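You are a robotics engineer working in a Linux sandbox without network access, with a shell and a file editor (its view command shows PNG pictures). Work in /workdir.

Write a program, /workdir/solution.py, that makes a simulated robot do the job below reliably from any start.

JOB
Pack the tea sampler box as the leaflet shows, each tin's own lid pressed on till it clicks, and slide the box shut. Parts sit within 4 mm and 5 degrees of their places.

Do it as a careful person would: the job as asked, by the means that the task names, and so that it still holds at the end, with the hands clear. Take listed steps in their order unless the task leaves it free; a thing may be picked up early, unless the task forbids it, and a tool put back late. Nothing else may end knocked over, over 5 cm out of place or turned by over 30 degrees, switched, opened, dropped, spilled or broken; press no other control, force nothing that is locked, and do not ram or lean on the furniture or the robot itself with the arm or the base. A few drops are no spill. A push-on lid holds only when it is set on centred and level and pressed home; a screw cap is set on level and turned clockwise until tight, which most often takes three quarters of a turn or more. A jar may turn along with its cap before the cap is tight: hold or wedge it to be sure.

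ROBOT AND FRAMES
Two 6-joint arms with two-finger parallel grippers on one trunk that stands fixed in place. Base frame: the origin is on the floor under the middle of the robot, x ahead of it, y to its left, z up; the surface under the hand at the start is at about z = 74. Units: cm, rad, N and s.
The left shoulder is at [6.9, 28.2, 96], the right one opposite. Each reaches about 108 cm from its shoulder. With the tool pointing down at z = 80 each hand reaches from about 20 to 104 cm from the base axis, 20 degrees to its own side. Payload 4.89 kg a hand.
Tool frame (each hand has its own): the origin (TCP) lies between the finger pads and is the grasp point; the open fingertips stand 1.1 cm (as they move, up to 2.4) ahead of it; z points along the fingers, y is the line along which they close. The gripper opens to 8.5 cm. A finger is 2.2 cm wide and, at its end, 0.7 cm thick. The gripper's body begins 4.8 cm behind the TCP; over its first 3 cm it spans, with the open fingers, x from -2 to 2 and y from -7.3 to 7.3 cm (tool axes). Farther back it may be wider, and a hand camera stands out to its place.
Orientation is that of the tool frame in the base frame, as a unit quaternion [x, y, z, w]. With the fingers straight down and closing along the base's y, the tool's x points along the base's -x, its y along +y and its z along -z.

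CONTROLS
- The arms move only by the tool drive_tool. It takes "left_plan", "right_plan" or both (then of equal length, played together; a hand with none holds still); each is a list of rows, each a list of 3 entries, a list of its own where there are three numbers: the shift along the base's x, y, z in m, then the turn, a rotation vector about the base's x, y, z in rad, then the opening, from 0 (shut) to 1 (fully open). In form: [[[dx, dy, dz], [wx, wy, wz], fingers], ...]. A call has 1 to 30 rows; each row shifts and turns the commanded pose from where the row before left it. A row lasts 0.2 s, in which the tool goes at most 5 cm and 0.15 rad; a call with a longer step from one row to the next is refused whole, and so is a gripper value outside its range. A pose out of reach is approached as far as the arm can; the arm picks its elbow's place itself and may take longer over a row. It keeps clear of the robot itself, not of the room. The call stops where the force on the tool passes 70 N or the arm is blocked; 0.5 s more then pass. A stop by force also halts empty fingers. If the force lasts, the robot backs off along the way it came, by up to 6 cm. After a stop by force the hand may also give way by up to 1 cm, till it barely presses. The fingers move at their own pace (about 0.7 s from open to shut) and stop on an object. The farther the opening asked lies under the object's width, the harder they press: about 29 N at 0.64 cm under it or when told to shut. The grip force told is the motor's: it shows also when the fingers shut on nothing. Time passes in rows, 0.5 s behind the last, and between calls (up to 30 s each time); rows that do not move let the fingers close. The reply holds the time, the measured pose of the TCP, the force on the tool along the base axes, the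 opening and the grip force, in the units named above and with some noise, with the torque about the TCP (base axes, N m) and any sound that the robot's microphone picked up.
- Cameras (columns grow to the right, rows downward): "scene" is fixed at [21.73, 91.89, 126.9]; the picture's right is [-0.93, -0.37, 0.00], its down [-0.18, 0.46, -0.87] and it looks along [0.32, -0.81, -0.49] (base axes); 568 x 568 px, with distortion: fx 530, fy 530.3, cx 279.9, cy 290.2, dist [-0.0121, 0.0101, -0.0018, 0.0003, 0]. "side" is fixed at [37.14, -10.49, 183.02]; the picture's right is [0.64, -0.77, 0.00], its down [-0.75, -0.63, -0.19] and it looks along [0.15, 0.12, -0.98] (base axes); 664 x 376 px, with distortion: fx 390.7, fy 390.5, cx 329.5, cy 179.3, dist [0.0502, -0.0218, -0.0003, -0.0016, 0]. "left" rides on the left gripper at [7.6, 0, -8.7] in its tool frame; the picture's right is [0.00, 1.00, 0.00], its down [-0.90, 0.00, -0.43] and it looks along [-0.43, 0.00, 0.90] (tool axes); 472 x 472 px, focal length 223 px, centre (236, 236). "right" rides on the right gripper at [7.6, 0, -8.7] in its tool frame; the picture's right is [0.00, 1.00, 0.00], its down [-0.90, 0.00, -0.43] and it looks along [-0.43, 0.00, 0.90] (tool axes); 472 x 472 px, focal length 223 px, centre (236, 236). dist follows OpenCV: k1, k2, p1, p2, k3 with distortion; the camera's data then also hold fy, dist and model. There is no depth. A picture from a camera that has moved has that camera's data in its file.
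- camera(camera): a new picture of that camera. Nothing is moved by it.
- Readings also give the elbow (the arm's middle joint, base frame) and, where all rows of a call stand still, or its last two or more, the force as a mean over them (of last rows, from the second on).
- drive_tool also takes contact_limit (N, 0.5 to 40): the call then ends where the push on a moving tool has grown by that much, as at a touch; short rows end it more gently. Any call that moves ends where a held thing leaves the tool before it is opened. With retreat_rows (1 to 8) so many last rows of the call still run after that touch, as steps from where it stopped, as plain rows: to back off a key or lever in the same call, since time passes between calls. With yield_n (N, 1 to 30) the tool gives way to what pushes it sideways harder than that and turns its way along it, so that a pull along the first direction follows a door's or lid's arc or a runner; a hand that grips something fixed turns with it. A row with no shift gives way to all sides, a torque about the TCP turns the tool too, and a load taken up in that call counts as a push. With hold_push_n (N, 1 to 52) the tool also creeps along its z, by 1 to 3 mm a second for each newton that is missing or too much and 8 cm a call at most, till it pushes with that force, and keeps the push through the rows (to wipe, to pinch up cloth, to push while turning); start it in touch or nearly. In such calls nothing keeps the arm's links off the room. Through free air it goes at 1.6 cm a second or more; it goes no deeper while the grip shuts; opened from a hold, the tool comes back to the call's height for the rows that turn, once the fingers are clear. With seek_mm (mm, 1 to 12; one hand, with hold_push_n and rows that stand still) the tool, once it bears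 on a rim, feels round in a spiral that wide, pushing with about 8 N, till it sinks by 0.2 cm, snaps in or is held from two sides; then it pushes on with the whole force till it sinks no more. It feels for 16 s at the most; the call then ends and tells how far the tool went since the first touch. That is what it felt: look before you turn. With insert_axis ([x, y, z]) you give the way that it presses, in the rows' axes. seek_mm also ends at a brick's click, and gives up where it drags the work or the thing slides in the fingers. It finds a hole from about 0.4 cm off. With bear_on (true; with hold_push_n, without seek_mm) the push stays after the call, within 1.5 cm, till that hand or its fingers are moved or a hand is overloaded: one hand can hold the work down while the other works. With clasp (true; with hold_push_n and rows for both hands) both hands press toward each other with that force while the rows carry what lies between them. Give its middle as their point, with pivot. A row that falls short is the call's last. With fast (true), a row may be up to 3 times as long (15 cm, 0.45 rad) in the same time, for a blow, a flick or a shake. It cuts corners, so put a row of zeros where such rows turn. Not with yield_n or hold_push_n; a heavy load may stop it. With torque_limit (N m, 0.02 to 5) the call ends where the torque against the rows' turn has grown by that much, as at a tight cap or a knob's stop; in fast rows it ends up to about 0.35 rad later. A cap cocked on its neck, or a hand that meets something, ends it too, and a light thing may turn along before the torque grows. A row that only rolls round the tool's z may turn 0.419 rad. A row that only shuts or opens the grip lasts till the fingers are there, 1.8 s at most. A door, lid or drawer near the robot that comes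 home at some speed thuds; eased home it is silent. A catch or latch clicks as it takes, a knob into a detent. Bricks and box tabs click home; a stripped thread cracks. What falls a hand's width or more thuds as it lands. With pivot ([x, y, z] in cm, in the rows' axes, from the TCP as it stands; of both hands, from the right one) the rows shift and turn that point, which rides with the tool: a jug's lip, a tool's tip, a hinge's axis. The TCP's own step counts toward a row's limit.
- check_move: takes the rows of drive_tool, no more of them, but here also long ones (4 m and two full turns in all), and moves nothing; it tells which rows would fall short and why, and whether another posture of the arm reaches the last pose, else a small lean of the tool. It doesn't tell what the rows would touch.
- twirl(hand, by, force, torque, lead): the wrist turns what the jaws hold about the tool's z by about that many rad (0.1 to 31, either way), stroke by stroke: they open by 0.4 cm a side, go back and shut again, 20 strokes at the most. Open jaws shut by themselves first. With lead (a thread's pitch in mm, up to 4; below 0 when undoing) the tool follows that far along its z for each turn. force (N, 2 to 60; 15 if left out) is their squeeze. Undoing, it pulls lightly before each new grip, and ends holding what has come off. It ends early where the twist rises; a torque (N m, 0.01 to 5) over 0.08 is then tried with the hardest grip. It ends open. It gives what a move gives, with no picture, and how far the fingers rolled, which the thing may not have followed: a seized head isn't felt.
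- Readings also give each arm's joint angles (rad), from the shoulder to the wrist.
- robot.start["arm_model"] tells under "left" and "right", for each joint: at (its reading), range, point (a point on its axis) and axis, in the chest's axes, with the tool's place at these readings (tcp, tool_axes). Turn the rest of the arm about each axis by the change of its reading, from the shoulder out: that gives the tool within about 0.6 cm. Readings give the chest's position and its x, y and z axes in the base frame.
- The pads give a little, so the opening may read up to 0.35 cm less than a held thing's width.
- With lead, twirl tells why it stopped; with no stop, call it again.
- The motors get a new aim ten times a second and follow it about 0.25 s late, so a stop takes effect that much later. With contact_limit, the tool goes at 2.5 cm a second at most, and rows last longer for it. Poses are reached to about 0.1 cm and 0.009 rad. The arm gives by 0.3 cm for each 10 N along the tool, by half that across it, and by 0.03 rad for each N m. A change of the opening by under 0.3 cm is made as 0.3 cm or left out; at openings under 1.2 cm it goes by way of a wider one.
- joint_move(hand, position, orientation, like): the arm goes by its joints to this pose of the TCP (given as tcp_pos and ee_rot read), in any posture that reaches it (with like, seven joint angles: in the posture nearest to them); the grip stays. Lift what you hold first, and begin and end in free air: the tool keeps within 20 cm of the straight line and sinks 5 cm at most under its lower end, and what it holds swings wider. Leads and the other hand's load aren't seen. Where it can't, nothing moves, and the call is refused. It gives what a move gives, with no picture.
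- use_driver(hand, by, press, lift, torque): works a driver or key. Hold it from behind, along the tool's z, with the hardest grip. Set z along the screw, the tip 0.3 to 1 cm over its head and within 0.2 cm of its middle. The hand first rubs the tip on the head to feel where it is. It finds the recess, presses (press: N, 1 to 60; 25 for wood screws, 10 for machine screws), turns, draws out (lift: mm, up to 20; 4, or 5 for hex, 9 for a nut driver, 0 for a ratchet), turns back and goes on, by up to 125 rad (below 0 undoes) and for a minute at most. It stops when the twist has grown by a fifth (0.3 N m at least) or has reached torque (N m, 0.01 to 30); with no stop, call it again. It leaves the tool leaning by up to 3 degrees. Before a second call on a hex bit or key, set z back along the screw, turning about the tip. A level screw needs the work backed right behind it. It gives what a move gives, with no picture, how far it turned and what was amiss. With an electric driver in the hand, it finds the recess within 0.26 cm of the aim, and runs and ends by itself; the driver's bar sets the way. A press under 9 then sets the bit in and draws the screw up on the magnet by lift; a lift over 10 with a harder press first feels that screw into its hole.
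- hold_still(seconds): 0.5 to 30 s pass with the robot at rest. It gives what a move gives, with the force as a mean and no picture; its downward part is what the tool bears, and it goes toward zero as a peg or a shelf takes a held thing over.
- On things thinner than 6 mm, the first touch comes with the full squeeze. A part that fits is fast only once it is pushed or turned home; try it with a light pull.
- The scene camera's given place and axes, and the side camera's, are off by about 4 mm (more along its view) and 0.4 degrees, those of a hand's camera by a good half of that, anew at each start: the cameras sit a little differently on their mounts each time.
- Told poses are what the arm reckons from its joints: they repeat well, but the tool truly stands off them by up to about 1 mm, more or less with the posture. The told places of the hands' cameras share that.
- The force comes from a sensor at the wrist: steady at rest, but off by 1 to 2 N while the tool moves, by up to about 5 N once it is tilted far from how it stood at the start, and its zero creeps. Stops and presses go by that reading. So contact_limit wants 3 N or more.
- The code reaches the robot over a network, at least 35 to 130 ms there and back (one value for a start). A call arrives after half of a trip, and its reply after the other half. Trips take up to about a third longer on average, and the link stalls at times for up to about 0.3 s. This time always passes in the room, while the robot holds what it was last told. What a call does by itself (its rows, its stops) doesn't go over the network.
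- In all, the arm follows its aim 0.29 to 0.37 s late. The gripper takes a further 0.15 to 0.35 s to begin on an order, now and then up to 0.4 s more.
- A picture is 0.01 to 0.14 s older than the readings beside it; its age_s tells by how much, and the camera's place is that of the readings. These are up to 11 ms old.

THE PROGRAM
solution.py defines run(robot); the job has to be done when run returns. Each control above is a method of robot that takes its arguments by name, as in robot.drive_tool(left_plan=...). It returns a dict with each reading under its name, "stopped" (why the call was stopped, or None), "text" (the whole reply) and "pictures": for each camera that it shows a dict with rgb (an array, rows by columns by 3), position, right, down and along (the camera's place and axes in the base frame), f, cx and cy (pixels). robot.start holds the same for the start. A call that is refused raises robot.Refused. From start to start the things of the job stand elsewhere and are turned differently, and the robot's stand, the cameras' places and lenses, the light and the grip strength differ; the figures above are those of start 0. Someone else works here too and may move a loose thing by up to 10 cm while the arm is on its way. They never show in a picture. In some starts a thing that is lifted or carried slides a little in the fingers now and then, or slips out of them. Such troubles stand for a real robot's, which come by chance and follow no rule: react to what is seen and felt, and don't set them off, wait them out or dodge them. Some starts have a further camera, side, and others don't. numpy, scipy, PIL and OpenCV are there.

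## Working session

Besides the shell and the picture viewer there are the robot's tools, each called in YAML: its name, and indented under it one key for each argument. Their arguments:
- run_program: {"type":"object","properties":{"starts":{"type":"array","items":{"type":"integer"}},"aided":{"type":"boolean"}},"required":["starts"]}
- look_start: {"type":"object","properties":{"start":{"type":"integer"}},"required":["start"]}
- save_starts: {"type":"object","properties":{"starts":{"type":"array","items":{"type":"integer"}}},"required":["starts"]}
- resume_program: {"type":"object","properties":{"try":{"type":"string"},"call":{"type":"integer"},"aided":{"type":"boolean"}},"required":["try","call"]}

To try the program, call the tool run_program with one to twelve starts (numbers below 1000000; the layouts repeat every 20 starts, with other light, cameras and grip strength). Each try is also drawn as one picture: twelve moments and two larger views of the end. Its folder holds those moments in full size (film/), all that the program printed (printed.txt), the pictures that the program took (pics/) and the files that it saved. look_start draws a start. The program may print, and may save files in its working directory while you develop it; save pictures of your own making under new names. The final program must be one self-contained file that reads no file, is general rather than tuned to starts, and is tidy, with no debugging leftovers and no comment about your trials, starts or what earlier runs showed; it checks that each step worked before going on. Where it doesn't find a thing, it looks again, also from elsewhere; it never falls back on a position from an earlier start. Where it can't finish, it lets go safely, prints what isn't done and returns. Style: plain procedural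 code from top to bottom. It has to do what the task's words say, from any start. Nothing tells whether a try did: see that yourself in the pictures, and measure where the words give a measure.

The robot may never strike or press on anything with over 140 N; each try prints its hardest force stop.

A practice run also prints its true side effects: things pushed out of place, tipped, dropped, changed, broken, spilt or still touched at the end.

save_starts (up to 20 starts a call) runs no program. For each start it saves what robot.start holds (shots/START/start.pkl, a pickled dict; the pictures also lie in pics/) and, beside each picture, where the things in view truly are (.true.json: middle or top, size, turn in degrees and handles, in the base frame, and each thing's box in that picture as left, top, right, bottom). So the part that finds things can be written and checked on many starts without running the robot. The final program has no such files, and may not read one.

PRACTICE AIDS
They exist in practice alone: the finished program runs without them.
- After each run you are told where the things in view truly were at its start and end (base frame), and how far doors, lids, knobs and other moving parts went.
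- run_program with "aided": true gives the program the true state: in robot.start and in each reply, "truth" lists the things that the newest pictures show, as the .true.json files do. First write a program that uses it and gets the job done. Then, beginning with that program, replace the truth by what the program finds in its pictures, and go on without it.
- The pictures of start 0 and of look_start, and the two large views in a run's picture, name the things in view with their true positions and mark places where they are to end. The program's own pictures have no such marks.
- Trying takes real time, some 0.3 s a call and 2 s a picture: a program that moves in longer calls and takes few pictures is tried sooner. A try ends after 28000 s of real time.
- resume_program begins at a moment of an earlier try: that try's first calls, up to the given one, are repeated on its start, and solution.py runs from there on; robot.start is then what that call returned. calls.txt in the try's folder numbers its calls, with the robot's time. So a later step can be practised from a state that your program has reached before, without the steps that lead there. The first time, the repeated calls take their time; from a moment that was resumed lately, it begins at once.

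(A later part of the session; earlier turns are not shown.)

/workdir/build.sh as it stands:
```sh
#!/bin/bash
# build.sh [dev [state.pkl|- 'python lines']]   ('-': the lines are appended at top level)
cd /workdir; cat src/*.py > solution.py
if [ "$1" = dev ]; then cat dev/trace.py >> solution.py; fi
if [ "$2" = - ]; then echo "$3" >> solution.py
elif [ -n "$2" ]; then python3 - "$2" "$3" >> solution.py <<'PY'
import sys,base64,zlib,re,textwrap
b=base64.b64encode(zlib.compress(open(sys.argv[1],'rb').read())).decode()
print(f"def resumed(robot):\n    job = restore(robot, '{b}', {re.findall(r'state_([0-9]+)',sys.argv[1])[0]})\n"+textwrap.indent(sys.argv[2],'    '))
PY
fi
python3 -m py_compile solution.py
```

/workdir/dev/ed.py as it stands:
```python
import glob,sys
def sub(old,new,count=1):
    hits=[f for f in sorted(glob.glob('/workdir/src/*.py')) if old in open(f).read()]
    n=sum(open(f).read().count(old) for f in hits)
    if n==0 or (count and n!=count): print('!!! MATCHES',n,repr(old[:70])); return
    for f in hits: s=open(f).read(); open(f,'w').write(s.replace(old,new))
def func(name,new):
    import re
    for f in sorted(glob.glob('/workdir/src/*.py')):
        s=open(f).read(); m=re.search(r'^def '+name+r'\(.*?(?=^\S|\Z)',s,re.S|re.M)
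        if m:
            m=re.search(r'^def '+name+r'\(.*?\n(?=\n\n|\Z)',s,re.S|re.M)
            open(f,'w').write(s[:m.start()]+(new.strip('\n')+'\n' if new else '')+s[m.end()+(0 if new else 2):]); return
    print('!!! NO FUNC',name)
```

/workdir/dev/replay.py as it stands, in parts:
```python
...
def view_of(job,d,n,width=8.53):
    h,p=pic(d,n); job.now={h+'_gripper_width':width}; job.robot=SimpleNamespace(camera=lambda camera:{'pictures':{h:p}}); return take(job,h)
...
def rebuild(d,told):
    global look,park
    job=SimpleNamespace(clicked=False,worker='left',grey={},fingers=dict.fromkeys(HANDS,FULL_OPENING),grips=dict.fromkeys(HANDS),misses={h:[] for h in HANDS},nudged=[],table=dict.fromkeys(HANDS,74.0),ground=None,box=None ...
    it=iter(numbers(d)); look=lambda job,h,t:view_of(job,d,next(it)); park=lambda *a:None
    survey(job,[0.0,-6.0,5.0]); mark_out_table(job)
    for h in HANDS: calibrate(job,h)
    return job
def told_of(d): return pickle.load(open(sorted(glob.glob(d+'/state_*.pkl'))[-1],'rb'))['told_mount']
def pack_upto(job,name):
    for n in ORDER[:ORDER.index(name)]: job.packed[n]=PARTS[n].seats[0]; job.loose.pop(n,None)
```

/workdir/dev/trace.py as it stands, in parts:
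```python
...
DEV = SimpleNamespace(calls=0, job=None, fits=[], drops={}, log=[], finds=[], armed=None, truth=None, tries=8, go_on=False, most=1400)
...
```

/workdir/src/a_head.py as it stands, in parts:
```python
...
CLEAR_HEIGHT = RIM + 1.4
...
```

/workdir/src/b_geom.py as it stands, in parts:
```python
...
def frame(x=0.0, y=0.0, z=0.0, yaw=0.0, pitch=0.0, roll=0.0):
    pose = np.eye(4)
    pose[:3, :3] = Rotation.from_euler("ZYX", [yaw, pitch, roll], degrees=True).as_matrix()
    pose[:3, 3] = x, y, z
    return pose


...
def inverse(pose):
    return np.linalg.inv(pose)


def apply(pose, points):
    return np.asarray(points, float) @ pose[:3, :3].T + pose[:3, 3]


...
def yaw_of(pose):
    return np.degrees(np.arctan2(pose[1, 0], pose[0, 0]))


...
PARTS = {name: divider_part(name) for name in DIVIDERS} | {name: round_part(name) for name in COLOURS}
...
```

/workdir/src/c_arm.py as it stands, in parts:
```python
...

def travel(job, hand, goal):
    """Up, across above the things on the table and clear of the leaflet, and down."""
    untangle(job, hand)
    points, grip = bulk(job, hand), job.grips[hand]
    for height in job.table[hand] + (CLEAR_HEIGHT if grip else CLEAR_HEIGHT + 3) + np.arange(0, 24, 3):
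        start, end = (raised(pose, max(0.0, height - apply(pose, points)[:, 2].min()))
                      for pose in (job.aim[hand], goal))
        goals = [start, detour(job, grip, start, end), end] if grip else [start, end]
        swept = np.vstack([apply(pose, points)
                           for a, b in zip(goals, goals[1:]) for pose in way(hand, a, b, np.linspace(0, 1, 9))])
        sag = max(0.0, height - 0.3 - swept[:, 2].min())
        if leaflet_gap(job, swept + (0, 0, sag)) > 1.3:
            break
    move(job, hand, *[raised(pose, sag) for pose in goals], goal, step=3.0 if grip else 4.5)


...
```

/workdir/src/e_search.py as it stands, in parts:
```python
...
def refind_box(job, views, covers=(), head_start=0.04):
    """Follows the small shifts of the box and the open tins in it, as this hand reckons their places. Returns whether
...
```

View /workdir/v/a.png

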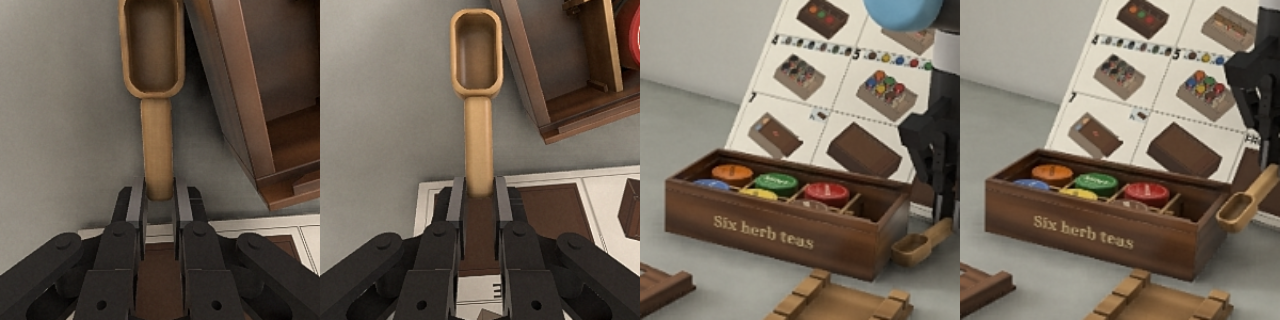

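```bash
cd /workdir; python3 - <<'E'
exec(open('dev/off.py').read())
for n in ('long divider','first short divider','rooibos tin','rooibos cap','scoop','sliding lid'):
    p=PARTS[n]; print(n,sorted({round(abs(apply(inverse(h),p.middle)[0]),1) for h in p.holds}),p.middle)
E
python3 - <<'E'
exec(open('/workdir/dev/ed.py').read())
sub('''def travel(job, hand, goal):''','''def droop(job, grip):
    """How far a part may swing down between the pads if it is held far from its middle."""
    axes = job.aim[grip.hand][:3, :3]
    lever = abs(np.cross(axes @ apply(grip.pose, PARTS[grip.name].middle), axes[:, 1])[2])
    return min(3.0 * max(0.0, lever - 1.5), 8.0)


def travel(job, hand, goal):''',1)
sub('''    for height in job.table[hand] + (CLEAR_HEIGHT if grip else CLEAR_HEIGHT + 3) + np.arange(0, 24, 3):''',
'''    for height in job.table[hand] + CLEAR_HEIGHT + (droop(job, grip) if grip else 3.0) + np.arange(0, 24, 3):''',1)
E
grep -n '"scoop":' -A6 src/b_geom.py | head -30; grep -n "scoop" src/b_geom.py
```

```text
long divider [np.float64(0.0)] [0.  0.  1.8]
first short divider [np.float64(1.7)] [0.  0.  1.8]
rooibos tin [np.float64(0.7), np.float64(0.8)] [0.   0.   1.55]
rooibos cap [np.float64(0.7), np.float64(0.8)] [0.  0.  0.6]
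scoop [np.float64(2.5), np.float64(2.6)] [0.  0.  0.9]
sliding lid [np.float64(0.0)] [0.  0.  0.2]
235:         "scoop": np.vstack([patch((-4, -2.4, -0.8), (-0.68, 0.68), [0.9]), patch((-4, -2.4, -0.8), [0], (0.05, 1.5)),
236-                             patch((1.2, 2.5, 3.9), (-1.3, 1.3), [1.0]), patch((1.2, 2.5, 3.9), [0], (0.0, 1.8))]),
237-         "lid": np.vstack([patch((7, 9), (-4, 0, 4), (0, 0.4)), patch((-9, -3, 3), (-5.45, 5.45), (0, 0.4))])}
238-SCOOP = shape([rectangle(0.3, 4.8, 1.3, 1.8, 0.6), rectangle(0.7, 4.55, 1.0, 1.8, 0.4),
239-               mirrored(line((-4.6, 0.68, 1.35), (0.1, 0.68, 1.35), 10), line((-4.6, 0.68, 0.4), (0.1, 0.68, 0.4), 10)),
240-               line((-4.75, -0.5, 1.35), (-4.75, 0.5, 1.35), 3), line((-4.75, -0.5, 0.4), (-4.75, 0.5, 0.4), 3)],
241-              [(-4.75, 0.3, -0.68, 0.68, 0.4, 1.35), (-4.6, 0.3, -0.3, 0.3, 0, 1.6), (0.6, 4.5, 1.0, 1.3, 0, 1.8),
235:         "scoop": np.vstack([patch((-4, -2.4, -0.8), (-0.68, 0.68), [0.9]), patch((-4, -2.4, -0.8), [0], (0.05, 1.5)),
309:PARTS["scoop"] = part_of("scoop", SCOOP, WHOLE_SCOOP, (0, 0, 0.9),
```

```bash
cd /workdir; sed -i 's/return min(3.0 \* max(0.0, lever - 1.5), 8.0)/return min(4.0 * max(0.0, lever - 2.7), 8.0)/' src/c_arm.py
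cat > /tmp/rb181.py <<'E'
exec(open('/workdir/dev/replay.py').read())
d='runs/090_start181'
job=rebuild(d,told_of('runs/068_start230'))
pack_upto(job,'scoop')
job.box=frame(73.6,-16.2,job.table['right'],-73)
V=[view_of(job,d,n,5.2) for n in (536,539)]
print(refind_box(job,V),job.box[:3,3],job.loose['scoop'][:3,3],yaw_of(job.loose['scoop']))
job.worker='right'
pickle.dump({k:v for k,v in vars(job).items() if k not in('robot','now')},open(d+'/state_500.pkl','wb'))
E
python3 /tmp/rb181.py
./build.sh dev runs/090_start181/state_500.pkl "job.aim={h:tool_pose(job,h) for h in HANDS}
job.fingers['right']=0.6; DEV.most=640
g=note_grip(job,'right','scoop',inverse(job.aim['right'])@raised(job.loose['scoop'],1.5))
print('droop',droop(job,g))
free_hands(job)
pack(job,'scoop')"
```

```text
True [ 73.702 -16.36   74.063] [ 81.216 -29.091  74.   ] 175.47899092157942
```

resume_program:
  try: "090_start181"
  call: 500

```text
start 181: the program ran to its end; ended at 893 s after 38 calls; force stops 0; side effects: none; picture: runs/092_start181/film.png
truly, at the start (base frame, cm): sampler box middle [73.3, -10.3, 77.1], turned -14.0 degrees; long divider middle [66.0, -30.6, 76.4], turned -75.0 degrees; short divider middle [54.4, -33.6, 76.4], turned -75.0 degrees; short divider middle [58.3, -32.6, 76.4], turned -75.0 degrees; short divider middle [62.1, -31.5, 76.4], turned -75.0 degrees; rooibos tin middle [78.6, 4.5, 75.9], turned -28.0 degrees; mint tin middle [71.1, 37.4, 75.9], turned 148.0 degrees; hibiscus tin middle [68.6, 5.1, 75.9], turned 153.0 degrees; blue pea tin middle [93.9, 21.8, 75.9], turned 131.0 degrees; fennel tin middle [61.7, 26.0, 75.9], turned -144.0 degrees; cacao tin middle [83.5, 16.7, 75.9], turned -36.0 degrees; caddy scoop middle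 [81.0, -29.1, 74.9], turned -94.0 degrees; sliding lid middle [50.3, -8.0, 74.9], turned -85.0 degrees; rooibos lid middle [49.9, 24.6, 74.6], turned 159.0 degrees; mint lid middle [75.9, 23.3, 74.6], turned -90.0 degrees; hibiscus lid middle [46.1, 15.1, 74.6], turned -159.0 degrees
truly, at the end (base frame, cm): sampler box middle [73.6, -16.1, 77.1], turned -73.0 degrees; long divider middle [73.1, -14.4, 76.4], turned -73.0 degrees; short divider middle [75.5, -22.1, 76.4], turned 17.0 degrees; short divider middle [73.7, -16.5, 76.4], turned 17.0 degrees; short divider middle [72.0, -11.0, 76.4], turned 17.0 degrees; mint tin middle [75.7, -12.9, 76.5], turned 167.0 degrees; hibiscus tin middle [77.5, -18.5, 76.5], turned 170.0 degrees; fennel tin middle [70.2, -14.5, 76.5], turned -128.0 degrees; caddy scoop middle [76.2, -24.8, 75.5], turned -73.0 degrees; sliding lid middle [50.3, -8.0, 74.9], turned -85.0 degrees; rooibos lid middle [74.1, -7.5, 78.2], turned -141.0 degrees; mint lid middle [75.7, -12.9, 78.2], turned -84.0 degrees; hibiscus lid middle [77.5, -18.5, 78.2], turned -141.0 degrees; blue pea lid middle [68.5, -9.1, 78.2], turned -159.0 degrees; fennel lid middle [70.2, -14.5, 78.2], turned -136.0 degrees; cacao lid middle [71.9, -20.1, 78.2], turned 43.0 degrees
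droop 4.1339520342745875
calls 538 clock 893.1
```

```bash
cd /workdir; sed -i 's/return min(4.0 \* max(0.0, lever - 2.7), 8.0)/return min(7.0 * max(0.0, lever - 2.7), 8.0)/' src/c_arm.py; ./build.sh; cp solution.py solution_clean_v6.py; diff solution_clean_v4.py solution.py; awk 'length>120' solution.py | wc -l; grep -c "DEV\|pickle\|open(\|truth" solution.py
```

```text
599a600,606
> def droop(job, grip):
>     """How far a part may swing down between the pads if it is held far from its middle."""
>     axes = job.aim[grip.hand][:3, :3]
>     lever = abs(np.cross(axes @ apply(grip.pose, PARTS[grip.name].middle), axes[:, 1])[2])
>     return min(7.0 * max(0.0, lever - 2.7), 8.0)
> 
> 
604c611
<     for height in job.table[hand] + (CLEAR_HEIGHT if grip else CLEAR_HEIGHT + 3) + np.arange(0, 24, 3):
---
>     for height in job.table[hand] + CLEAR_HEIGHT + (droop(job, grip) if grip else 3.0) + np.arange(0, 24, 3):
1460a1468,1474
> def way_out(job, name, pose, tool):
>     """Where the tool goes first with a part that lay at this pose. A divider may be hooked in another one's slot."""
>     if name in DIVIDERS and over_box(job, pose) and abs(pose[2, 2]) > 0.3:
>         return frame(*(2.2 * np.sign(pose[2, 2]) * pose[:3, 2])) @ tool
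>     return backed(tool, 1.5)
> 
> 
1470c1484
<     feel(job, giver, backed(job.aim[giver], 1.5), limit=10.0)
---
>     feel(job, giver, way_out(job, name, pose, job.aim[giver]), limit=10.0)
1801c1815,1816
<     """One hand slides the lid in, nose first; the other watches how it lies and then backs the box."""
---
>     """One hand slides the lid in, nose first; the other watches how it lies and then backs the box. Held firmly, the
>     lid binds in its grooves, so once they carry it, it is pushed on with loose fingers."""
1826,1827c1841,1842
<     entered = not (feel(job, hand, *onto_ledge, limit=8.0, step=0.25)
<                    or feel(job, hand, tool(7.0, 0.05), tool(-3.0, 0.05), limit=10.0, step=0.5))
---
>     entered = (not feel(job, hand, *onto_ledge, limit=8.0, step=0.25)
>                and feel(job, hand, tool(7.0, 0.05), tool(-3.0, 0.05), limit=10.0, step=0.5) < 8.0)
0
0
```

run_program:
  starts: [174,175,177,178,179,180,182,183,184,185,186,301]

```text
start 174: the program ran to its end; ended at 936 s after 572 calls; force stops 0; side effects: none; picture: runs/093_start174/film.png
truly, at the start (base frame, cm): sampler box middle [61.6, -10.9, 77.1], turned -85.0 degrees; long divider middle [55.0, -39.0, 76.4], turned -81.0 degrees; short divider middle [43.2, -40.9, 76.4], turned -81.0 degrees; short divider middle [47.1, -40.3, 76.4], turned -81.0 degrees; short divider middle [51.1, -39.6, 76.4], turned -81.0 degrees; rooibos tin middle [70.2, 10.7, 75.9], turned 72.0 degrees; mint tin middle [49.7, 19.4, 75.9], turned 9.0 degrees; hibiscus tin middle [51.7, 6.4, 75.9], turned 111.0 degrees; blue pea tin middle [66.7, 33.0, 75.9], turned -137.0 degrees; fennel tin middle [48.2, 28.5, 75.9], turned -6.0 degrees; cacao tin middle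 [61.3, 9.4, 75.9], turned -162.0 degrees; caddy scoop middle [56.4, -26.7, 74.9], turned -87.0 degrees; sliding lid middle [45.6, -10.0, 74.9], turned 88.0 degrees; rooibos lid middle [47.0, 39.6, 74.6], turned -73.0 degrees; mint lid middle [43.6, 7.5, 74.6], turned -90.0 degrees; hibiscus lid middle [41.0, 20.4, 74.6], turned 128.0 degrees
truly, at the end (base frame, cm): sampler box middle [61.4, -10.5, 77.1], turned -85.0 degrees; long divider middle [61.2, -8.8, 76.4], turned -85.0 degrees; short divider middle [61.9, -16.8, 76.4], turned 5.0 degrees; short divider middle [61.4, -11.0, 76.4], turned 5.0 degrees; short divider middle [61.0, -5.3, 76.4], turned 5.0 degrees; rooibos tin middle [63.6, -2.1, 76.5], turned 96.0 degrees; mint tin middle [64.1, -7.8, 76.5], turned 14.0 degrees; hibiscus tin middle [64.6, -13.7, 76.5], turned 120.0 degrees; blue pea tin middle [57.8, -2.6, 76.5], turned -171.0 degrees; fennel tin middle [58.3, -8.4, 76.5], turned -3.0 degrees; cacao tin middle [58.8, -14.2, 76.5], turned -156.0 degrees; caddy scoop middle [62.4, -19.8, 75.5], turned -84.0 degrees; sliding lid middle [61.4, -10.7, 80.1], turned -85.0 degrees; rooibos lid middle [63.6, -2.1, 78.2], turned -27.0 degrees; mint lid middle [64.1, -7.8, 78.2], turned -74.0 degrees; hibiscus lid middle [64.6, -13.7, 78.2], turned 134.0 degrees
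Trying again: the fingers missed the rooibos tin.
The box is packed and shut.

start 175: the program ran to its end; ended at 840 s after 502 calls; force stops 0; side effects: none; picture: runs/093_start175/film.png
truly, at the start (base frame, cm): sampler box middle [65.0, -12.0, 77.1], turned -86.0 degrees; long divider middle [63.6, -42.5, 76.4], turned -105.0 degrees; short divider middle [52.0, -39.4, 76.4], turned -105.0 degrees; short divider middle [55.9, -40.4, 76.4], turned -105.0 degrees; short divider middle [59.8, -41.4, 76.4], turned -105.0 degrees; rooibos tin middle [78.4, 13.8, 75.9], turned -129.0 degrees; mint tin middle [58.7, 14.5, 75.9], turned -112.0 degrees; hibiscus tin middle [70.0, 11.3, 75.9], turned -112.0 degrees; blue pea tin middle [66.5, 26.1, 75.9], turned 99.0 degrees; fennel tin middle [84.6, 24.3, 75.9], turned -127.0 degrees; cacao tin middle [79.8, -0.5, 75.9], turned -59.0 degrees; caddy scoop middle [70.7, -33.0, 74.9], turned 14.0 degrees; sliding lid middle [49.2, -15.3, 74.9], turned 87.0 degrees; rooibos lid middle [57.6, 29.0, 74.6], turned 83.0 degrees; mint lid middle [51.9, 4.6, 74.6], turned -57.0 degrees; hibiscus lid middle [50.2, 19.2, 74.6], turned 65.0 degrees
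truly, at the end (base frame, cm): sampler box middle [64.9, -11.6, 77.1], turned -85.0 degrees; long divider middle [64.8, -9.9, 76.4], turned -85.0 degrees; short divider middle [65.5, -17.9, 76.4], turned -175.0 degrees; short divider middle [64.9, -12.1, 76.4], turned -175.0 degrees; short divider middle [64.4, -6.3, 76.4], turned -175.0 degrees; rooibos tin middle [67.1, -3.2, 76.5], turned -82.0 degrees; mint tin middle [67.6, -8.9, 76.5], turned -110.0 degrees; hibiscus tin middle [68.1, -14.7, 76.5], turned -108.0 degrees; blue pea tin middle [61.3, -3.8, 76.5], turned 61.0 degrees; fennel tin middle [61.9, -9.5, 76.5], turned -122.0 degrees; cacao tin middle [62.3, -15.3, 76.5], turned -57.0 degrees; caddy scoop middle [65.7, -20.9, 75.5], turned -84.0 degrees; sliding lid middle [64.9, -11.8, 80.1], turned -85.0 degrees; rooibos lid middle [67.1, -3.2, 78.2], turned 128.0 degrees; mint lid middle [67.6, -8.9, 78.2], turned -52.0 degrees; hibiscus lid middle [68.1, -14.7, 78.2], turned 71.0 degrees
The box is packed and shut.

start 177: the program ran to its end; ended at 949 s after 580 calls; force stops 0; side effects: none; picture: runs/093_start177/film.png
truly, at the start (base frame, cm): sampler box middle [61.4, 5.9, 77.1], turned -89.0 degrees; long divider middle [47.8, -31.8, 76.4], turned -95.0 degrees; short divider middle [35.9, -30.7, 76.4], turned -95.0 degrees; short divider middle [39.9, -31.1, 76.4], turned -95.0 degrees; short divider middle [43.9, -31.4, 76.4], turned -95.0 degrees; rooibos tin middle [45.7, 42.7, 75.9], turned 165.0 degrees; mint tin middle [36.9, 30.7, 75.9], turned 37.0 degrees; hibiscus tin middle [66.6, 45.9, 75.9], turned 147.0 degrees; blue pea tin middle [54.4, 32.7, 75.9], turned -110.0 degrees; fennel tin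 middle [55.4, 24.8, 75.9], turned 175.0 degrees; cacao tin middle [47.3, 24.8, 75.9], turned 54.0 degrees; caddy scoop middle [48.9, -18.7, 74.9], turned -74.0 degrees; sliding lid middle [39.4, 3.5, 74.9], turned -23.0 degrees; rooibos lid middle [57.2, 44.1, 74.6], turned 107.0 degrees; mint lid middle [36.9, 21.9, 74.6], turned 109.0 degrees; hibiscus lid middle [30.0, 50.7, 74.6], turned 79.0 degrees
truly, at the end (base frame, cm): sampler box middle [61.4, 6.5, 77.1], turned -89.0 degrees; long divider middle [61.4, 8.2, 76.4], turned -89.0 degrees; short divider middle [61.5, 0.2, 76.4], turned -179.0 degrees; short divider middle [61.4, 6.0, 76.4], turned -179.0 degrees; short divider middle [61.4, 11.8, 76.4], turned -179.0 degrees; rooibos tin middle [64.2, 14.9, 76.5], turned -147.0 degrees; mint tin middle [64.4, 9.1, 76.5], turned 39.0 degrees; hibiscus tin middle [64.4, 3.1, 76.5], turned 149.0 degrees; blue pea tin middle [58.5, 14.6, 76.5], turned 117.0 degrees; fennel tin middle [58.5, 9.0, 76.5], turned 173.0 degrees; cacao tin middle [58.6, 3.0, 76.5], turned 54.0 degrees; caddy scoop middle [61.5, -2.8, 75.5], turned -88.0 degrees; sliding lid middle [61.3, 6.3, 80.1], turned -89.0 degrees; rooibos lid middle [64.2, 14.9, 78.2], turned 150.0 degrees; mint lid middle [64.4, 9.1, 78.2], turned 109.0 degrees; hibiscus lid middle [64.4, 3.1, 78.2], turned -9.0 degrees
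The box is packed and shut.

start 178: the program ran to its end; ended at 968 s after 594 calls; force stops 0; side effects: none; picture: runs/093_start178/film.png
truly, at the start (base frame, cm): sampler box middle [57.3, -5.9, 77.1], turned 91.0 degrees; long divider middle [49.4, -35.4, 76.4], turned -90.0 degrees; short divider middle [37.4, -35.4, 76.4], turned -90.0 degrees; short divider middle [41.4, -35.4, 76.4], turned -90.0 degrees; short divider middle [45.4, -35.4, 76.4], turned -90.0 degrees; rooibos tin middle [49.5, 19.6, 75.9], turned -74.0 degrees; mint tin middle [83.7, 20.5, 75.9], turned 1.0 degrees; hibiscus tin middle [52.9, 38.5, 75.9], turned -84.0 degrees; blue pea tin middle [69.6, 4.5, 75.9], turned 114.0 degrees; fennel tin middle [37.4, 16.6, 75.9], turned -173.0 degrees; cacao tin middle [61.3, 18.1, 75.9], turned 163.0 degrees; caddy scoop middle [63.7, -26.2, 74.9], turned 81.0 degrees; sliding lid middle [39.5, -13.9, 74.9], turned 83.0 degrees; rooibos lid middle [54.5, 10.6, 74.6], turned -103.0 degrees; mint lid middle [35.5, 3.0, 74.6], turned -169.0 degrees; hibiscus lid middle [60.2, 28.5, 74.6], turned -106.0 degrees
truly, at the end (base frame, cm): sampler box middle [57.4, -6.3, 77.1], turned 91.0 degrees; long divider middle [57.4, -8.0, 76.4], turned 91.0 degrees; short divider middle [57.3, -0.1, 76.4], turned 1.0 degrees; short divider middle [57.4, -5.8, 76.4], turned 1.0 degrees; short divider middle [57.4, -11.6, 76.4], turned 1.0 degrees; rooibos tin middle [54.6, -14.7, 76.5], turned -32.0 degrees; mint tin middle [54.6, -8.9, 76.5], turned 2.0 degrees; hibiscus tin middle [54.5, -3.0, 76.5], turned -81.0 degrees; blue pea tin middle [60.5, -14.5, 76.5], turned 76.0 degrees; fennel tin middle [60.4, -8.9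, 76.5], turned -170.0 degrees; cacao tin middle [60.3, -2.9, 76.5], turned 164.0 degrees; caddy scoop middle [57.3, 2.9, 75.5], turned 91.0 degrees; sliding lid middle [57.4, -6.1, 80.1], turned 91.0 degrees; rooibos lid middle [54.6, -14.7, 78.2], turned 30.0 degrees; mint lid middle [54.6, -8.9, 78.2], turned -78.0 degrees; hibiscus lid middle [54.5, -3.0, 78.2], turned -104.0 degrees
Trying again: the fingers missed the blue pea tin.
The box is packed and shut.

start 179: the program ran to its end; ended at 909 s after 566 calls; force stops 0; side effects: none; picture: runs/093_start179/film.png
truly, at the start (base frame, cm): sampler box middle [67.3, 0.5, 77.1], turned -83.0 degrees; long divider middle [59.5, -27.4, 76.4], turned -115.0 degrees; short divider middle [48.7, -22.1, 76.4], turned -115.0 degrees; short divider middle [52.3, -23.9, 76.4], turned -115.0 degrees; short divider middle [55.9, -25.6, 76.4], turned -115.0 degrees; rooibos tin middle [67.0, 27.3, 75.9], turned 12.0 degrees; mint tin middle [57.6, 28.5, 75.9], turned 58.0 degrees; hibiscus tin middle [54.0, 50.9, 75.9], turned -13.0 degrees; blue pea tin middle [69.1, 34.3, 75.9], turned -100.0 degrees; fennel tin middle [85.0, 21.1, 75.9], turned 57.0 degrees; cacao tin middle [48.4, 18.9, 75.9], turned -12.0 degrees; caddy scoop middle [70.8, -29.4, 74.9], turned -144.0 degrees; sliding lid middle [46.1, 0.1, 74.9], turned -97.0 degrees; rooibos lid middle [40.9, 45.2, 74.6], turned -68.0 degrees; mint lid middle [57.6, 40.2, 74.6], turned 113.0 degrees; hibiscus lid middle [45.5, 26.5, 74.6], turned 58.0 degrees
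truly, at the end (base frame, cm): sampler box middle [67.0, 1.4, 77.1], turned -82.0 degrees; long divider middle [66.8, 3.1, 76.4], turned -82.0 degrees; short divider middle [67.8, -4.8, 76.4], turned -172.0 degrees; short divider middle [67.1, 0.9, 76.4], turned -172.0 degrees; short divider middle [66.2, 6.6, 76.4], turned -173.0 degrees; rooibos tin middle [68.7, 9.9, 76.5], turned 60.0 degrees; mint tin middle [69.6, 4.1, 76.5], turned 69.0 degrees; blue pea tin middle [63.0, 9.2, 76.5], turned -135.0 degrees; fennel tin middle [63.9, 3.3, 76.5], turned 66.0 degrees; cacao tin middle [64.6, -2.5, 76.5], turned -2.0 degrees; caddy scoop middle [68.2, -7.8, 75.5], turned -81.0 degrees; sliding lid middle [67.1, 1.2, 80.1], turned -82.0 degrees; rooibos lid middle [68.7, 9.9, 78.2], turned -20.0 degrees; mint lid middle [69.6, 4.1, 78.2], turned 120.0 degrees; hibiscus lid middle [70.3, -1.7, 78.2], turned 65.0 degrees; blue pea lid middle [63.0, 9.2, 78.2], turned -166.0 degrees
Trying again: the mint cap slipped out of the fingers.
The box is packed and shut.

start 180: the program ran to its end; ended at 956 s after 589 calls; force stops 0; side effects: none; picture: runs/093_start180/film.png
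truly, at the start (base frame, cm): sampler box middle [62.8, 6.7, 77.1], turned -89.0 degrees; long divider middle [57.3, -24.5, 76.4], turned -92.0 degrees; short divider middle [45.3, -23.9, 76.4], turned -92.0 degrees; short divider middle [49.3, -24.1, 76.4], turned -92.0 degrees; short divider middle [53.3, -24.2, 76.4], turned -92.0 degrees; rooibos tin middle [66.4, 31.3, 75.9], turned -167.0 degrees; mint tin middle [58.8, 24.7, 75.9], turned 95.0 degrees; hibiscus tin middle [76.0, 7.3, 75.9], turned 117.0 degrees; blue pea tin middle [73.5, 23.4, 75.9], turned -38.0 degrees; fennel tin middle [58.8, 33.3, 75.9], turned -58.0 degrees; cacao tin middle [81.4, 33.3, 75.9], turned -127.0 degrees; caddy scoop middle [69.8, -12.2, 74.9], turned 135.0 degrees; sliding lid middle [44.1, 8.8, 74.9], turned -90.0 degrees; rooibos lid middle [76.7, 43.8, 74.6], turned 2.0 degrees; mint lid middle [41.1, 31.0, 74.6], turned 12.0 degrees; hibiscus lid middle [46.0, 50.3, 74.6], turned 15.0 degrees
truly, at the end (base frame, cm): sampler box middle [62.4, 7.2, 77.1], turned -89.0 degrees; long divider middle [62.4, 8.9, 76.4], turned -89.0 degrees; short divider middle [62.4, 0.9, 76.4], turned -179.0 degrees; short divider middle [62.3, 6.7, 76.4], turned -179.0 degrees; short divider middle [62.3, 12.5, 76.4], turned -180.0 degrees; rooibos tin middle [65.2, 15.5, 76.5], turned -126.0 degrees; mint tin middle [65.3, 9.6, 76.5], turned 171.0 degrees; hibiscus tin middle [65.3, 3.7, 76.5], turned 117.0 degrees; blue pea tin middle [59.4, 15.5, 76.5], turned -81.0 degrees; fennel tin middle [59.5, 9.5, 76.5], turned -60.0 degrees; cacao tin middle [59.5, 3.7, 76.5], turned -126.0 degrees; caddy scoop middle [62.4, -2.1, 75.5], turned -89.0 degrees; sliding lid middle [62.4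, 7.0, 80.1], turned -89.0 degrees; rooibos lid middle [65.2, 15.5, 78.2], turned 46.0 degrees; mint lid middle [65.3, 9.6, 78.2], turned 12.0 degrees; hibiscus lid middle [65.3, 3.7, 78.2], turned 16.0 degrees
Trying again: the fingers missed the mint tin.
The box is packed and shut.

start 182: the program ran to its end; ended at 917 s after 589 calls; force stops 0; side effects: none; picture: runs/093_start182/film.png
truly, at the start (base frame, cm): sampler box middle [62.1, -3.2, 77.1], turned -91.0 degrees; long divider middle [52.8, -33.6, 76.4], turned -100.0 degrees; short divider middle [41.0, -31.5, 76.4], turned -100.0 degrees; short divider middle [44.9, -32.2, 76.4], turned -100.0 degrees; short divider middle [48.9, -32.8, 76.4], turned -100.0 degrees; rooibos tin middle [63.0, 20.2, 75.9], turned -47.0 degrees; mint tin middle [73.7, 24.8, 75.9], turned 90.0 degrees; hibiscus tin middle [74.4, 4.9, 75.9], turned 38.0 degrees; blue pea tin middle [62.1, 30.2, 75.9], turned -59.0 degrees; fennel tin middle [82.1, 25.1, 75.9], turned -3.0 degrees; cacao tin middle [46.1, 16.7, 75.9], turned 70.0 degrees; caddy scoop middle [63.9, -22.2, 74.9], turned 115.0 degrees; sliding lid middle [46.1, -7.4, 74.9], turned -83.0 degrees; rooibos lid middle [49.4, 28.5, 74.6], turned -80.0 degrees; mint lid middle [38.2, 16.7, 74.6], turned -111.0 degrees; hibiscus lid middle [38.7, 24.7, 74.6], turned 123.0 degrees
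truly, at the end (base frame, cm): sampler box middle [62.1, -2.9, 77.1], turned -92.0 degrees; long divider middle [62.1, -1.2, 76.4], turned -91.0 degrees; short divider middle [61.9, -9.2, 76.4], turned 178.0 degrees; short divider middle [62.0, -3.4, 76.4], turned 179.0 degrees; short divider middle [62.2, 2.4, 76.4], turned 179.0 degrees; rooibos tin middle [65.3, 5.3, 76.5], turned -5.0 degrees; mint tin middle [65.0, -0.6, 76.5], turned 87.0 degrees; hibiscus tin middle [65.0, -6.6, 76.5], turned 37.0 degrees; blue pea tin middle [59.5, 5.5, 76.5], turned -106.0 degrees; fennel tin middle [59.3, -0.3, 76.5], turned -4.0 degrees; cacao tin middle [59.1, -6.3, 76.5], turned 68.0 degrees; caddy scoop middle [61.9, -12.2, 75.5], turned -91.0 degrees; sliding lid middle [62.1, -3.1, 80.1], turned -92.0 degrees; rooibos lid middle [65.3, 5.3, 78.2], turned -39.0 degrees; mint lid middle [65.0, -0.6, 78.2], turned -24.0 degrees; hibiscus lid middle [65.0, -6.6, 78.4], turned 120.0 degrees
Trying again: the fingers missed the blue pea cap.
The box is packed and shut.

start 183: the program ran to its end; ended at 810 s after 523 calls; force stops 0; side effects: none; picture: runs/093_start183/film.png
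truly, at the start (base frame, cm): sampler box middle [55.8, -9.6, 77.1], turned -88.0 degrees; long divider middle [50.2, -41.7, 76.4], turned -106.0 degrees; short divider middle [38.7, -38.3, 76.4], turned -106.0 degrees; short divider middle [42.6, -39.4, 76.4], turned -106.0 degrees; short divider middle [46.4, -40.5, 76.4], turned -106.0 degrees; rooibos tin middle [41.6, 40.3, 75.9], turned 97.0 degrees; mint tin middle [54.5, 27.0, 75.9], turned -78.0 degrees; hibiscus tin middle [61.7, 13.5, 75.9], turned -80.0 degrees; blue pea tin middle [57.1, 41.0, 75.9], turned -57.0 degrees; fennel tin middle [68.3, -4.9, 75.9], turned -20.0 degrees; cacao tin middle [69.9, 6.9, 75.9], turned -33.0 degrees; caddy scoop middle [67.9, -39.4, 74.9], turned 31.0 degrees; sliding lid middle [38.4, -8.3, 74.9], turned -87.0 degrees; rooibos lid middle [46.0, 29.4, 74.6], turned -136.0 degrees; mint lid middle [36.1, 11.1, 74.6], turned 160.0 degrees; hibiscus lid middle [53.6, 7.5, 74.6], turned 33.0 degrees
truly, at the end (base frame, cm): sampler box middle [55.9, -9.0, 77.1], turned -88.0 degrees; long divider middle [55.8, -7.3, 76.4], turned -88.0 degrees; short divider middle [56.1, -15.3, 76.4], turned 2.0 degrees; short divider middle [55.9, -9.5, 76.4], turned 2.0 degrees; short divider middle [55.7, -3.7, 76.4], turned 2.0 degrees; rooibos tin middle [58.5, -0.7, 76.5], turned 144.0 degrees; mint tin middle [58.7, -6.5, 76.5], turned -79.0 degrees; hibiscus tin middle [59.0, -12.3, 76.5], turned -79.0 degrees; fennel tin middle [52.8, -6.7, 76.5], turned -19.0 degrees; cacao tin middle [53.2, -12.6, 76.5], turned -30.0 degrees; caddy scoop middle [56.2, -18.2, 75.5], turned -87.0 degrees; sliding lid middle [55.8, -9.2, 80.1], turned -88.0 degrees; rooibos lid middle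 [58.5, -0.7, 78.2], turned -89.0 degrees; mint lid middle [58.7, -6.5, 78.2], turned 160.0 degrees; hibiscus lid middle [59.0, -12.3, 78.2], turned 122.0 degrees; blue pea lid middle [52.8, -0.7, 78.2], turned 45.0 degrees
The box is packed and shut.

start 184: the program ran to its end; ended at 853 s after 513 calls; force stops 0; side effects: none; picture: runs/093_start184/film.png
truly, at the start (base frame, cm): sampler box middle [63.6, -4.2, 77.1], turned 84.0 degrees; long divider middle [52.4, -38.8, 76.4], turned -117.0 degrees; short divider middle [41.8, -33.2, 76.4], turned -117.0 degrees; short divider middle [45.3, -35.1, 76.4], turned -117.0 degrees; short divider middle [48.9, -36.9, 76.4], turned -117.0 degrees; rooibos tin middle [63.3, 28.2, 75.9], turned 61.0 degrees; mint tin middle [67.2, 12.7, 75.9], turned 20.0 degrees; hibiscus tin middle [75.9, -10.7, 75.9], turned 0.0 degrees; blue pea tin middle [51.5, 8.0, 75.9], turned -118.0 degrees; fennel tin middle [80.3, 32.8, 75.9], turned 105.0 degrees; cacao tin middle [55.6, 36.3, 75.9], turned 132.0 degrees; caddy scoop middle [66.8, -25.1, 74.9], turned -166.0 degrees; sliding lid middle [44.5, -11.5, 74.9], turned -102.0 degrees; rooibos lid middle [50.4, 25.7, 74.6], turned -92.0 degrees; mint lid middle [43.7, 12.2, 74.6], turned -97.0 degrees; hibiscus lid middle [40.7, 19.5, 74.6], turned 4.0 degrees
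truly, at the end (base frame, cm): sampler box middle [63.5, -4.5, 77.1], turned 84.0 degrees; long divider middle [63.2, -6.1, 76.4], turned 83.0 degrees; short divider middle [64.2, 1.8, 76.4], turned 173.0 degrees; short divider middle [63.5, -4.0, 76.4], turned 174.0 degrees; short divider middle [62.9, -9.7, 76.4], turned 173.0 degrees; rooibos tin middle [59.5, -12.3, 76.5], turned 96.0 degrees; mint tin middle [60.3, -6.5, 76.5], turned 105.0 degrees; hibiscus tin middle [60.9, -0.8, 76.5], turned -6.0 degrees; blue pea tin middle [65.4, -13.1, 76.5], turned -167.0 degrees; fennel tin middle [66.1, -7.2, 76.5], turned 97.0 degrees; cacao tin middle [66.7, -1.5, 76.5], turned 128.0 degrees; caddy scoop middle [64.4, 4.7, 75.5], turned 84.0 degrees; sliding lid middle [63.4, -4.3, 80.1], turned 84.0 degrees; rooibos lid middle [59.5, -12.3, 78.2], turned -59.0 degrees; mint lid middle [60.3, -6.5, 78.2], turned -13.0 degrees; hibiscus lid middle [60.9, -0.8, 78.2], turned -3.0 degrees
The box is packed and shut.

start 185: the program ran to its end; ended at 917 s after 572 calls; force stops 0; side effects: none; picture: runs/093_start185/film.png
truly, at the start (base frame, cm): sampler box middle [65.7, -8.0, 77.1], turned -89.0 degrees; long divider middle [57.4, -32.4, 76.4], turned -99.0 degrees; short divider middle [45.5, -30.4, 76.4], turned -99.0 degrees; short divider middle [49.5, -31.0, 76.4], turned -99.0 degrees; short divider middle [53.4, -31.7, 76.4], turned -99.0 degrees; rooibos tin middle [62.1, 23.5, 75.9], turned 134.0 degrees; mint tin middle [70.3, 39.2, 75.9], turned 7.0 degrees; hibiscus tin middle [63.7, 10.7, 75.9], turned -4.0 degrees; blue pea tin middle [51.5, 26.1, 75.9], turned -130.0 degrees; fennel tin middle [49.5, 17.3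, 75.9], turned 47.0 degrees; cacao tin middle [92.9, 20.5, 75.9], turned -25.0 degrees; caddy scoop middle [78.3, -27.2, 74.9], turned -10.0 degrees; sliding lid middle [49.5, -8.8, 74.9], turned -81.0 degrees; rooibos lid middle [72.0, 26.4, 74.6], turned -153.0 degrees; mint lid middle [49.6, 8.7, 74.6], turned -28.0 degrees; hibiscus lid middle [59.0, 43.9, 74.6], turned 150.0 degrees
truly, at the end (base frame, cm): sampler box middle [65.8, -7.8, 77.1], turned -88.0 degrees; long divider middle [65.7, -6.1, 76.4], turned -88.0 degrees; short divider middle [65.9, -14.1, 76.4], turned -178.0 degrees; short divider middle [65.9, -8.3, 76.4], turned -178.0 degrees; short divider middle [65.6, -2.5, 76.4], turned -178.0 degrees; rooibos tin middle [68.6, 0.4, 76.5], turned 180.0 degrees; mint tin middle [68.7, -5.4, 76.5], turned 10.0 degrees; hibiscus tin middle [68.8, -11.2, 76.5], turned -5.0 degrees; blue pea tin middle [62.7, 0.3, 76.5], turned -174.0 degrees; fennel tin middle [62.9, -5.6, 76.5], turned 47.0 degrees; cacao tin middle [63.0, -11.3, 76.5], turned 22.0 degrees; caddy scoop middle [66.0, -17.1, 75.5], turned -88.0 degrees; sliding lid middle [65.7, -8.0, 80.1], turned -88.0 degrees; rooibos lid middle [68.6, 0.4, 78.2], turned -110.0 degrees; mint lid middle [68.7, -5.4, 78.2], turned -25.0 degrees; hibiscus lid middle [68.8, -11.2, 78.2], turned 155.0 degrees
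Trying again: the cacao cap slipped out of the fingers.
The box is packed and shut.

start 186: the program ran to its end; ended at 809 s after 522 calls; force stops 0; side effects: none; picture: runs/093_start186/film.png
truly, at the start (base frame, cm): sampler box middle [77.2, 4.7, 77.1], turned -91.0 degrees; long divider middle [65.8, -26.3, 76.4], turned -89.0 degrees; short divider middle [53.8, -26.4, 76.4], turned -89.0 degrees; short divider middle [57.8, -26.3, 76.4], turned -89.0 degrees; short divider middle [61.8, -26.3, 76.4], turned -89.0 degrees; rooibos tin middle [93.3, 48.7, 75.9], turned -110.0 degrees; mint tin middle [76.4, 32.7, 75.9], turned -173.0 degrees; hibiscus tin middle [49.4, 26.9, 75.9], turned -83.0 degrees; blue pea tin middle [67.7, 54.6, 75.9], turned 50.0 degrees; fennel tin middle [83.7, 38.0, 75.9], turned 20.0 degrees; cacao tin middle [60.8, 27.9, 75.9], turned 170.0 degrees; caddy scoop middle [77.0, -17.8, 74.9], turned -19.0 degrees; sliding lid middle [55.3, 0.7, 74.9], turned 80.0 degrees; rooibos lid middle [51.4, 35.3, 74.6], turned -106.0 degrees; mint lid middle [66.9, 41.9, 74.6], turned -151.0 degrees; hibiscus lid middle [58.5, 49.2, 74.6], turned 99.0 degrees
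truly, at the end (base frame, cm): sampler box middle [77.3, 5.2, 77.1], turned -92.0 degrees; long divider middle [77.4, 6.9, 76.4], turned -92.0 degrees; short divider middle [77.1, -1.1, 76.4], turned 179.0 degrees; short divider middle [77.4, 4.7, 76.4], turned 179.0 degrees; short divider middle [77.5, 10.5, 76.4], turned 179.0 degrees; rooibos tin middle [80.6, 13.4, 76.5], turned -70.0 degrees; mint tin middle [80.5, 7.4, 76.5], turned -173.0 degrees; hibiscus tin middle [80.3, 1.7, 76.5], turned -83.0 degrees; blue pea tin middle [74.8, 13.6, 76.5], turned 3.0 degrees; fennel tin middle [74.6, 7.9, 76.5], turned 19.0 degrees; cacao tin middle [74.4, 1.8, 76.5], turned 169.0 degrees; caddy scoop middle [77.2, -4.2, 75.5], turned -89.0 degrees; sliding lid middle [77.4, 5.0, 80.1], turned -92.0 degrees; rooibos lid middle [80.6, 13.4, 78.2], turned -62.0 degrees; mint lid middle [80.5, 7.4, 78.2], turned -154.0 degrees; hibiscus lid middle [80.3, 1.7, 78.2], turned 99.0 degrees
The box is packed and shut.

start 301: the program ran to its end; ended at 988 s after 594 calls; force stops 0; side effects: none; picture: runs/093_start301/film.png
truly, at the start (base frame, cm): sampler box middle [73.3, -10.3, 77.1], turned -14.0 degrees; long divider middle [66.0, -30.6, 76.4], turned -75.0 degrees; short divider middle [54.4, -33.6, 76.4], turned -75.0 degrees; short divider middle [58.3, -32.6, 76.4], turned -75.0 degrees; short divider middle [62.1, -31.5, 76.4], turned -75.0 degrees; rooibos tin middle [78.6, 4.5, 75.9], turned -28.0 degrees; mint tin middle [71.1, 37.4, 75.9], turned 148.0 degrees; hibiscus tin middle [68.6, 5.1, 75.9], turned 153.0 degrees; blue pea tin middle [93.9, 21.8, 75.9], turned 131.0 degrees; fennel tin middle [61.7, 26.0, 75.9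], turned -144.0 degrees; cacao tin middle [83.5, 16.7, 75.9], turned -36.0 degrees; caddy scoop middle [81.0, -29.1, 74.9], turned -94.0 degrees; sliding lid middle [50.3, -8.0, 74.9], turned -85.0 degrees; rooibos lid middle [49.9, 24.6, 74.6], turned 159.0 degrees; mint lid middle [75.9, 23.3, 74.6], turned -90.0 degrees; hibiscus lid middle [46.1, 15.1, 74.6], turned -159.0 degrees
truly, at the end (base frame, cm): sampler box middle [73.2, -10.0, 77.1], turned -74.0 degrees; long divider middle [72.8, -8.3, 76.4], turned -74.0 degrees; short divider middle [75.0, -16.0, 76.4], turned 16.0 degrees; short divider middle [73.3, -10.5, 76.4], turned 16.0 degrees; short divider middle [71.8, -4.9, 76.4], turned 16.0 degrees; rooibos tin middle [73.8, -1.0, 76.5], turned 122.0 degrees; mint tin middle [75.5, -6.8, 76.5], turned 166.0 degrees; hibiscus tin middle [77.1, -12.4, 76.5], turned 79.0 degrees; blue pea tin middle [68.3, -2.8, 76.5], turned -35.0 degrees; fennel tin middle [69.8, -8.5, 76.5], turned -129.0 degrees; cacao tin middle [71.5, -14.0, 76.5], turned -20.0 degrees; caddy scoop middle [75.9, -18.9, 75.5], turned -73.0 degrees; sliding lid middle [73.4, -10.1, 80.1], turned -74.0 degrees; rooibos lid middle [73.8, -1.0, 78.2], turned -142.0 degrees; mint lid middle [75.5, -6.8, 78.2], turned 106.0 degrees; hibiscus lid middle [77.1, -12.4, 78.2], turned -142.0 degrees
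Trying again: the fingers missed the sliding lid.
The box is packed and shut.
```

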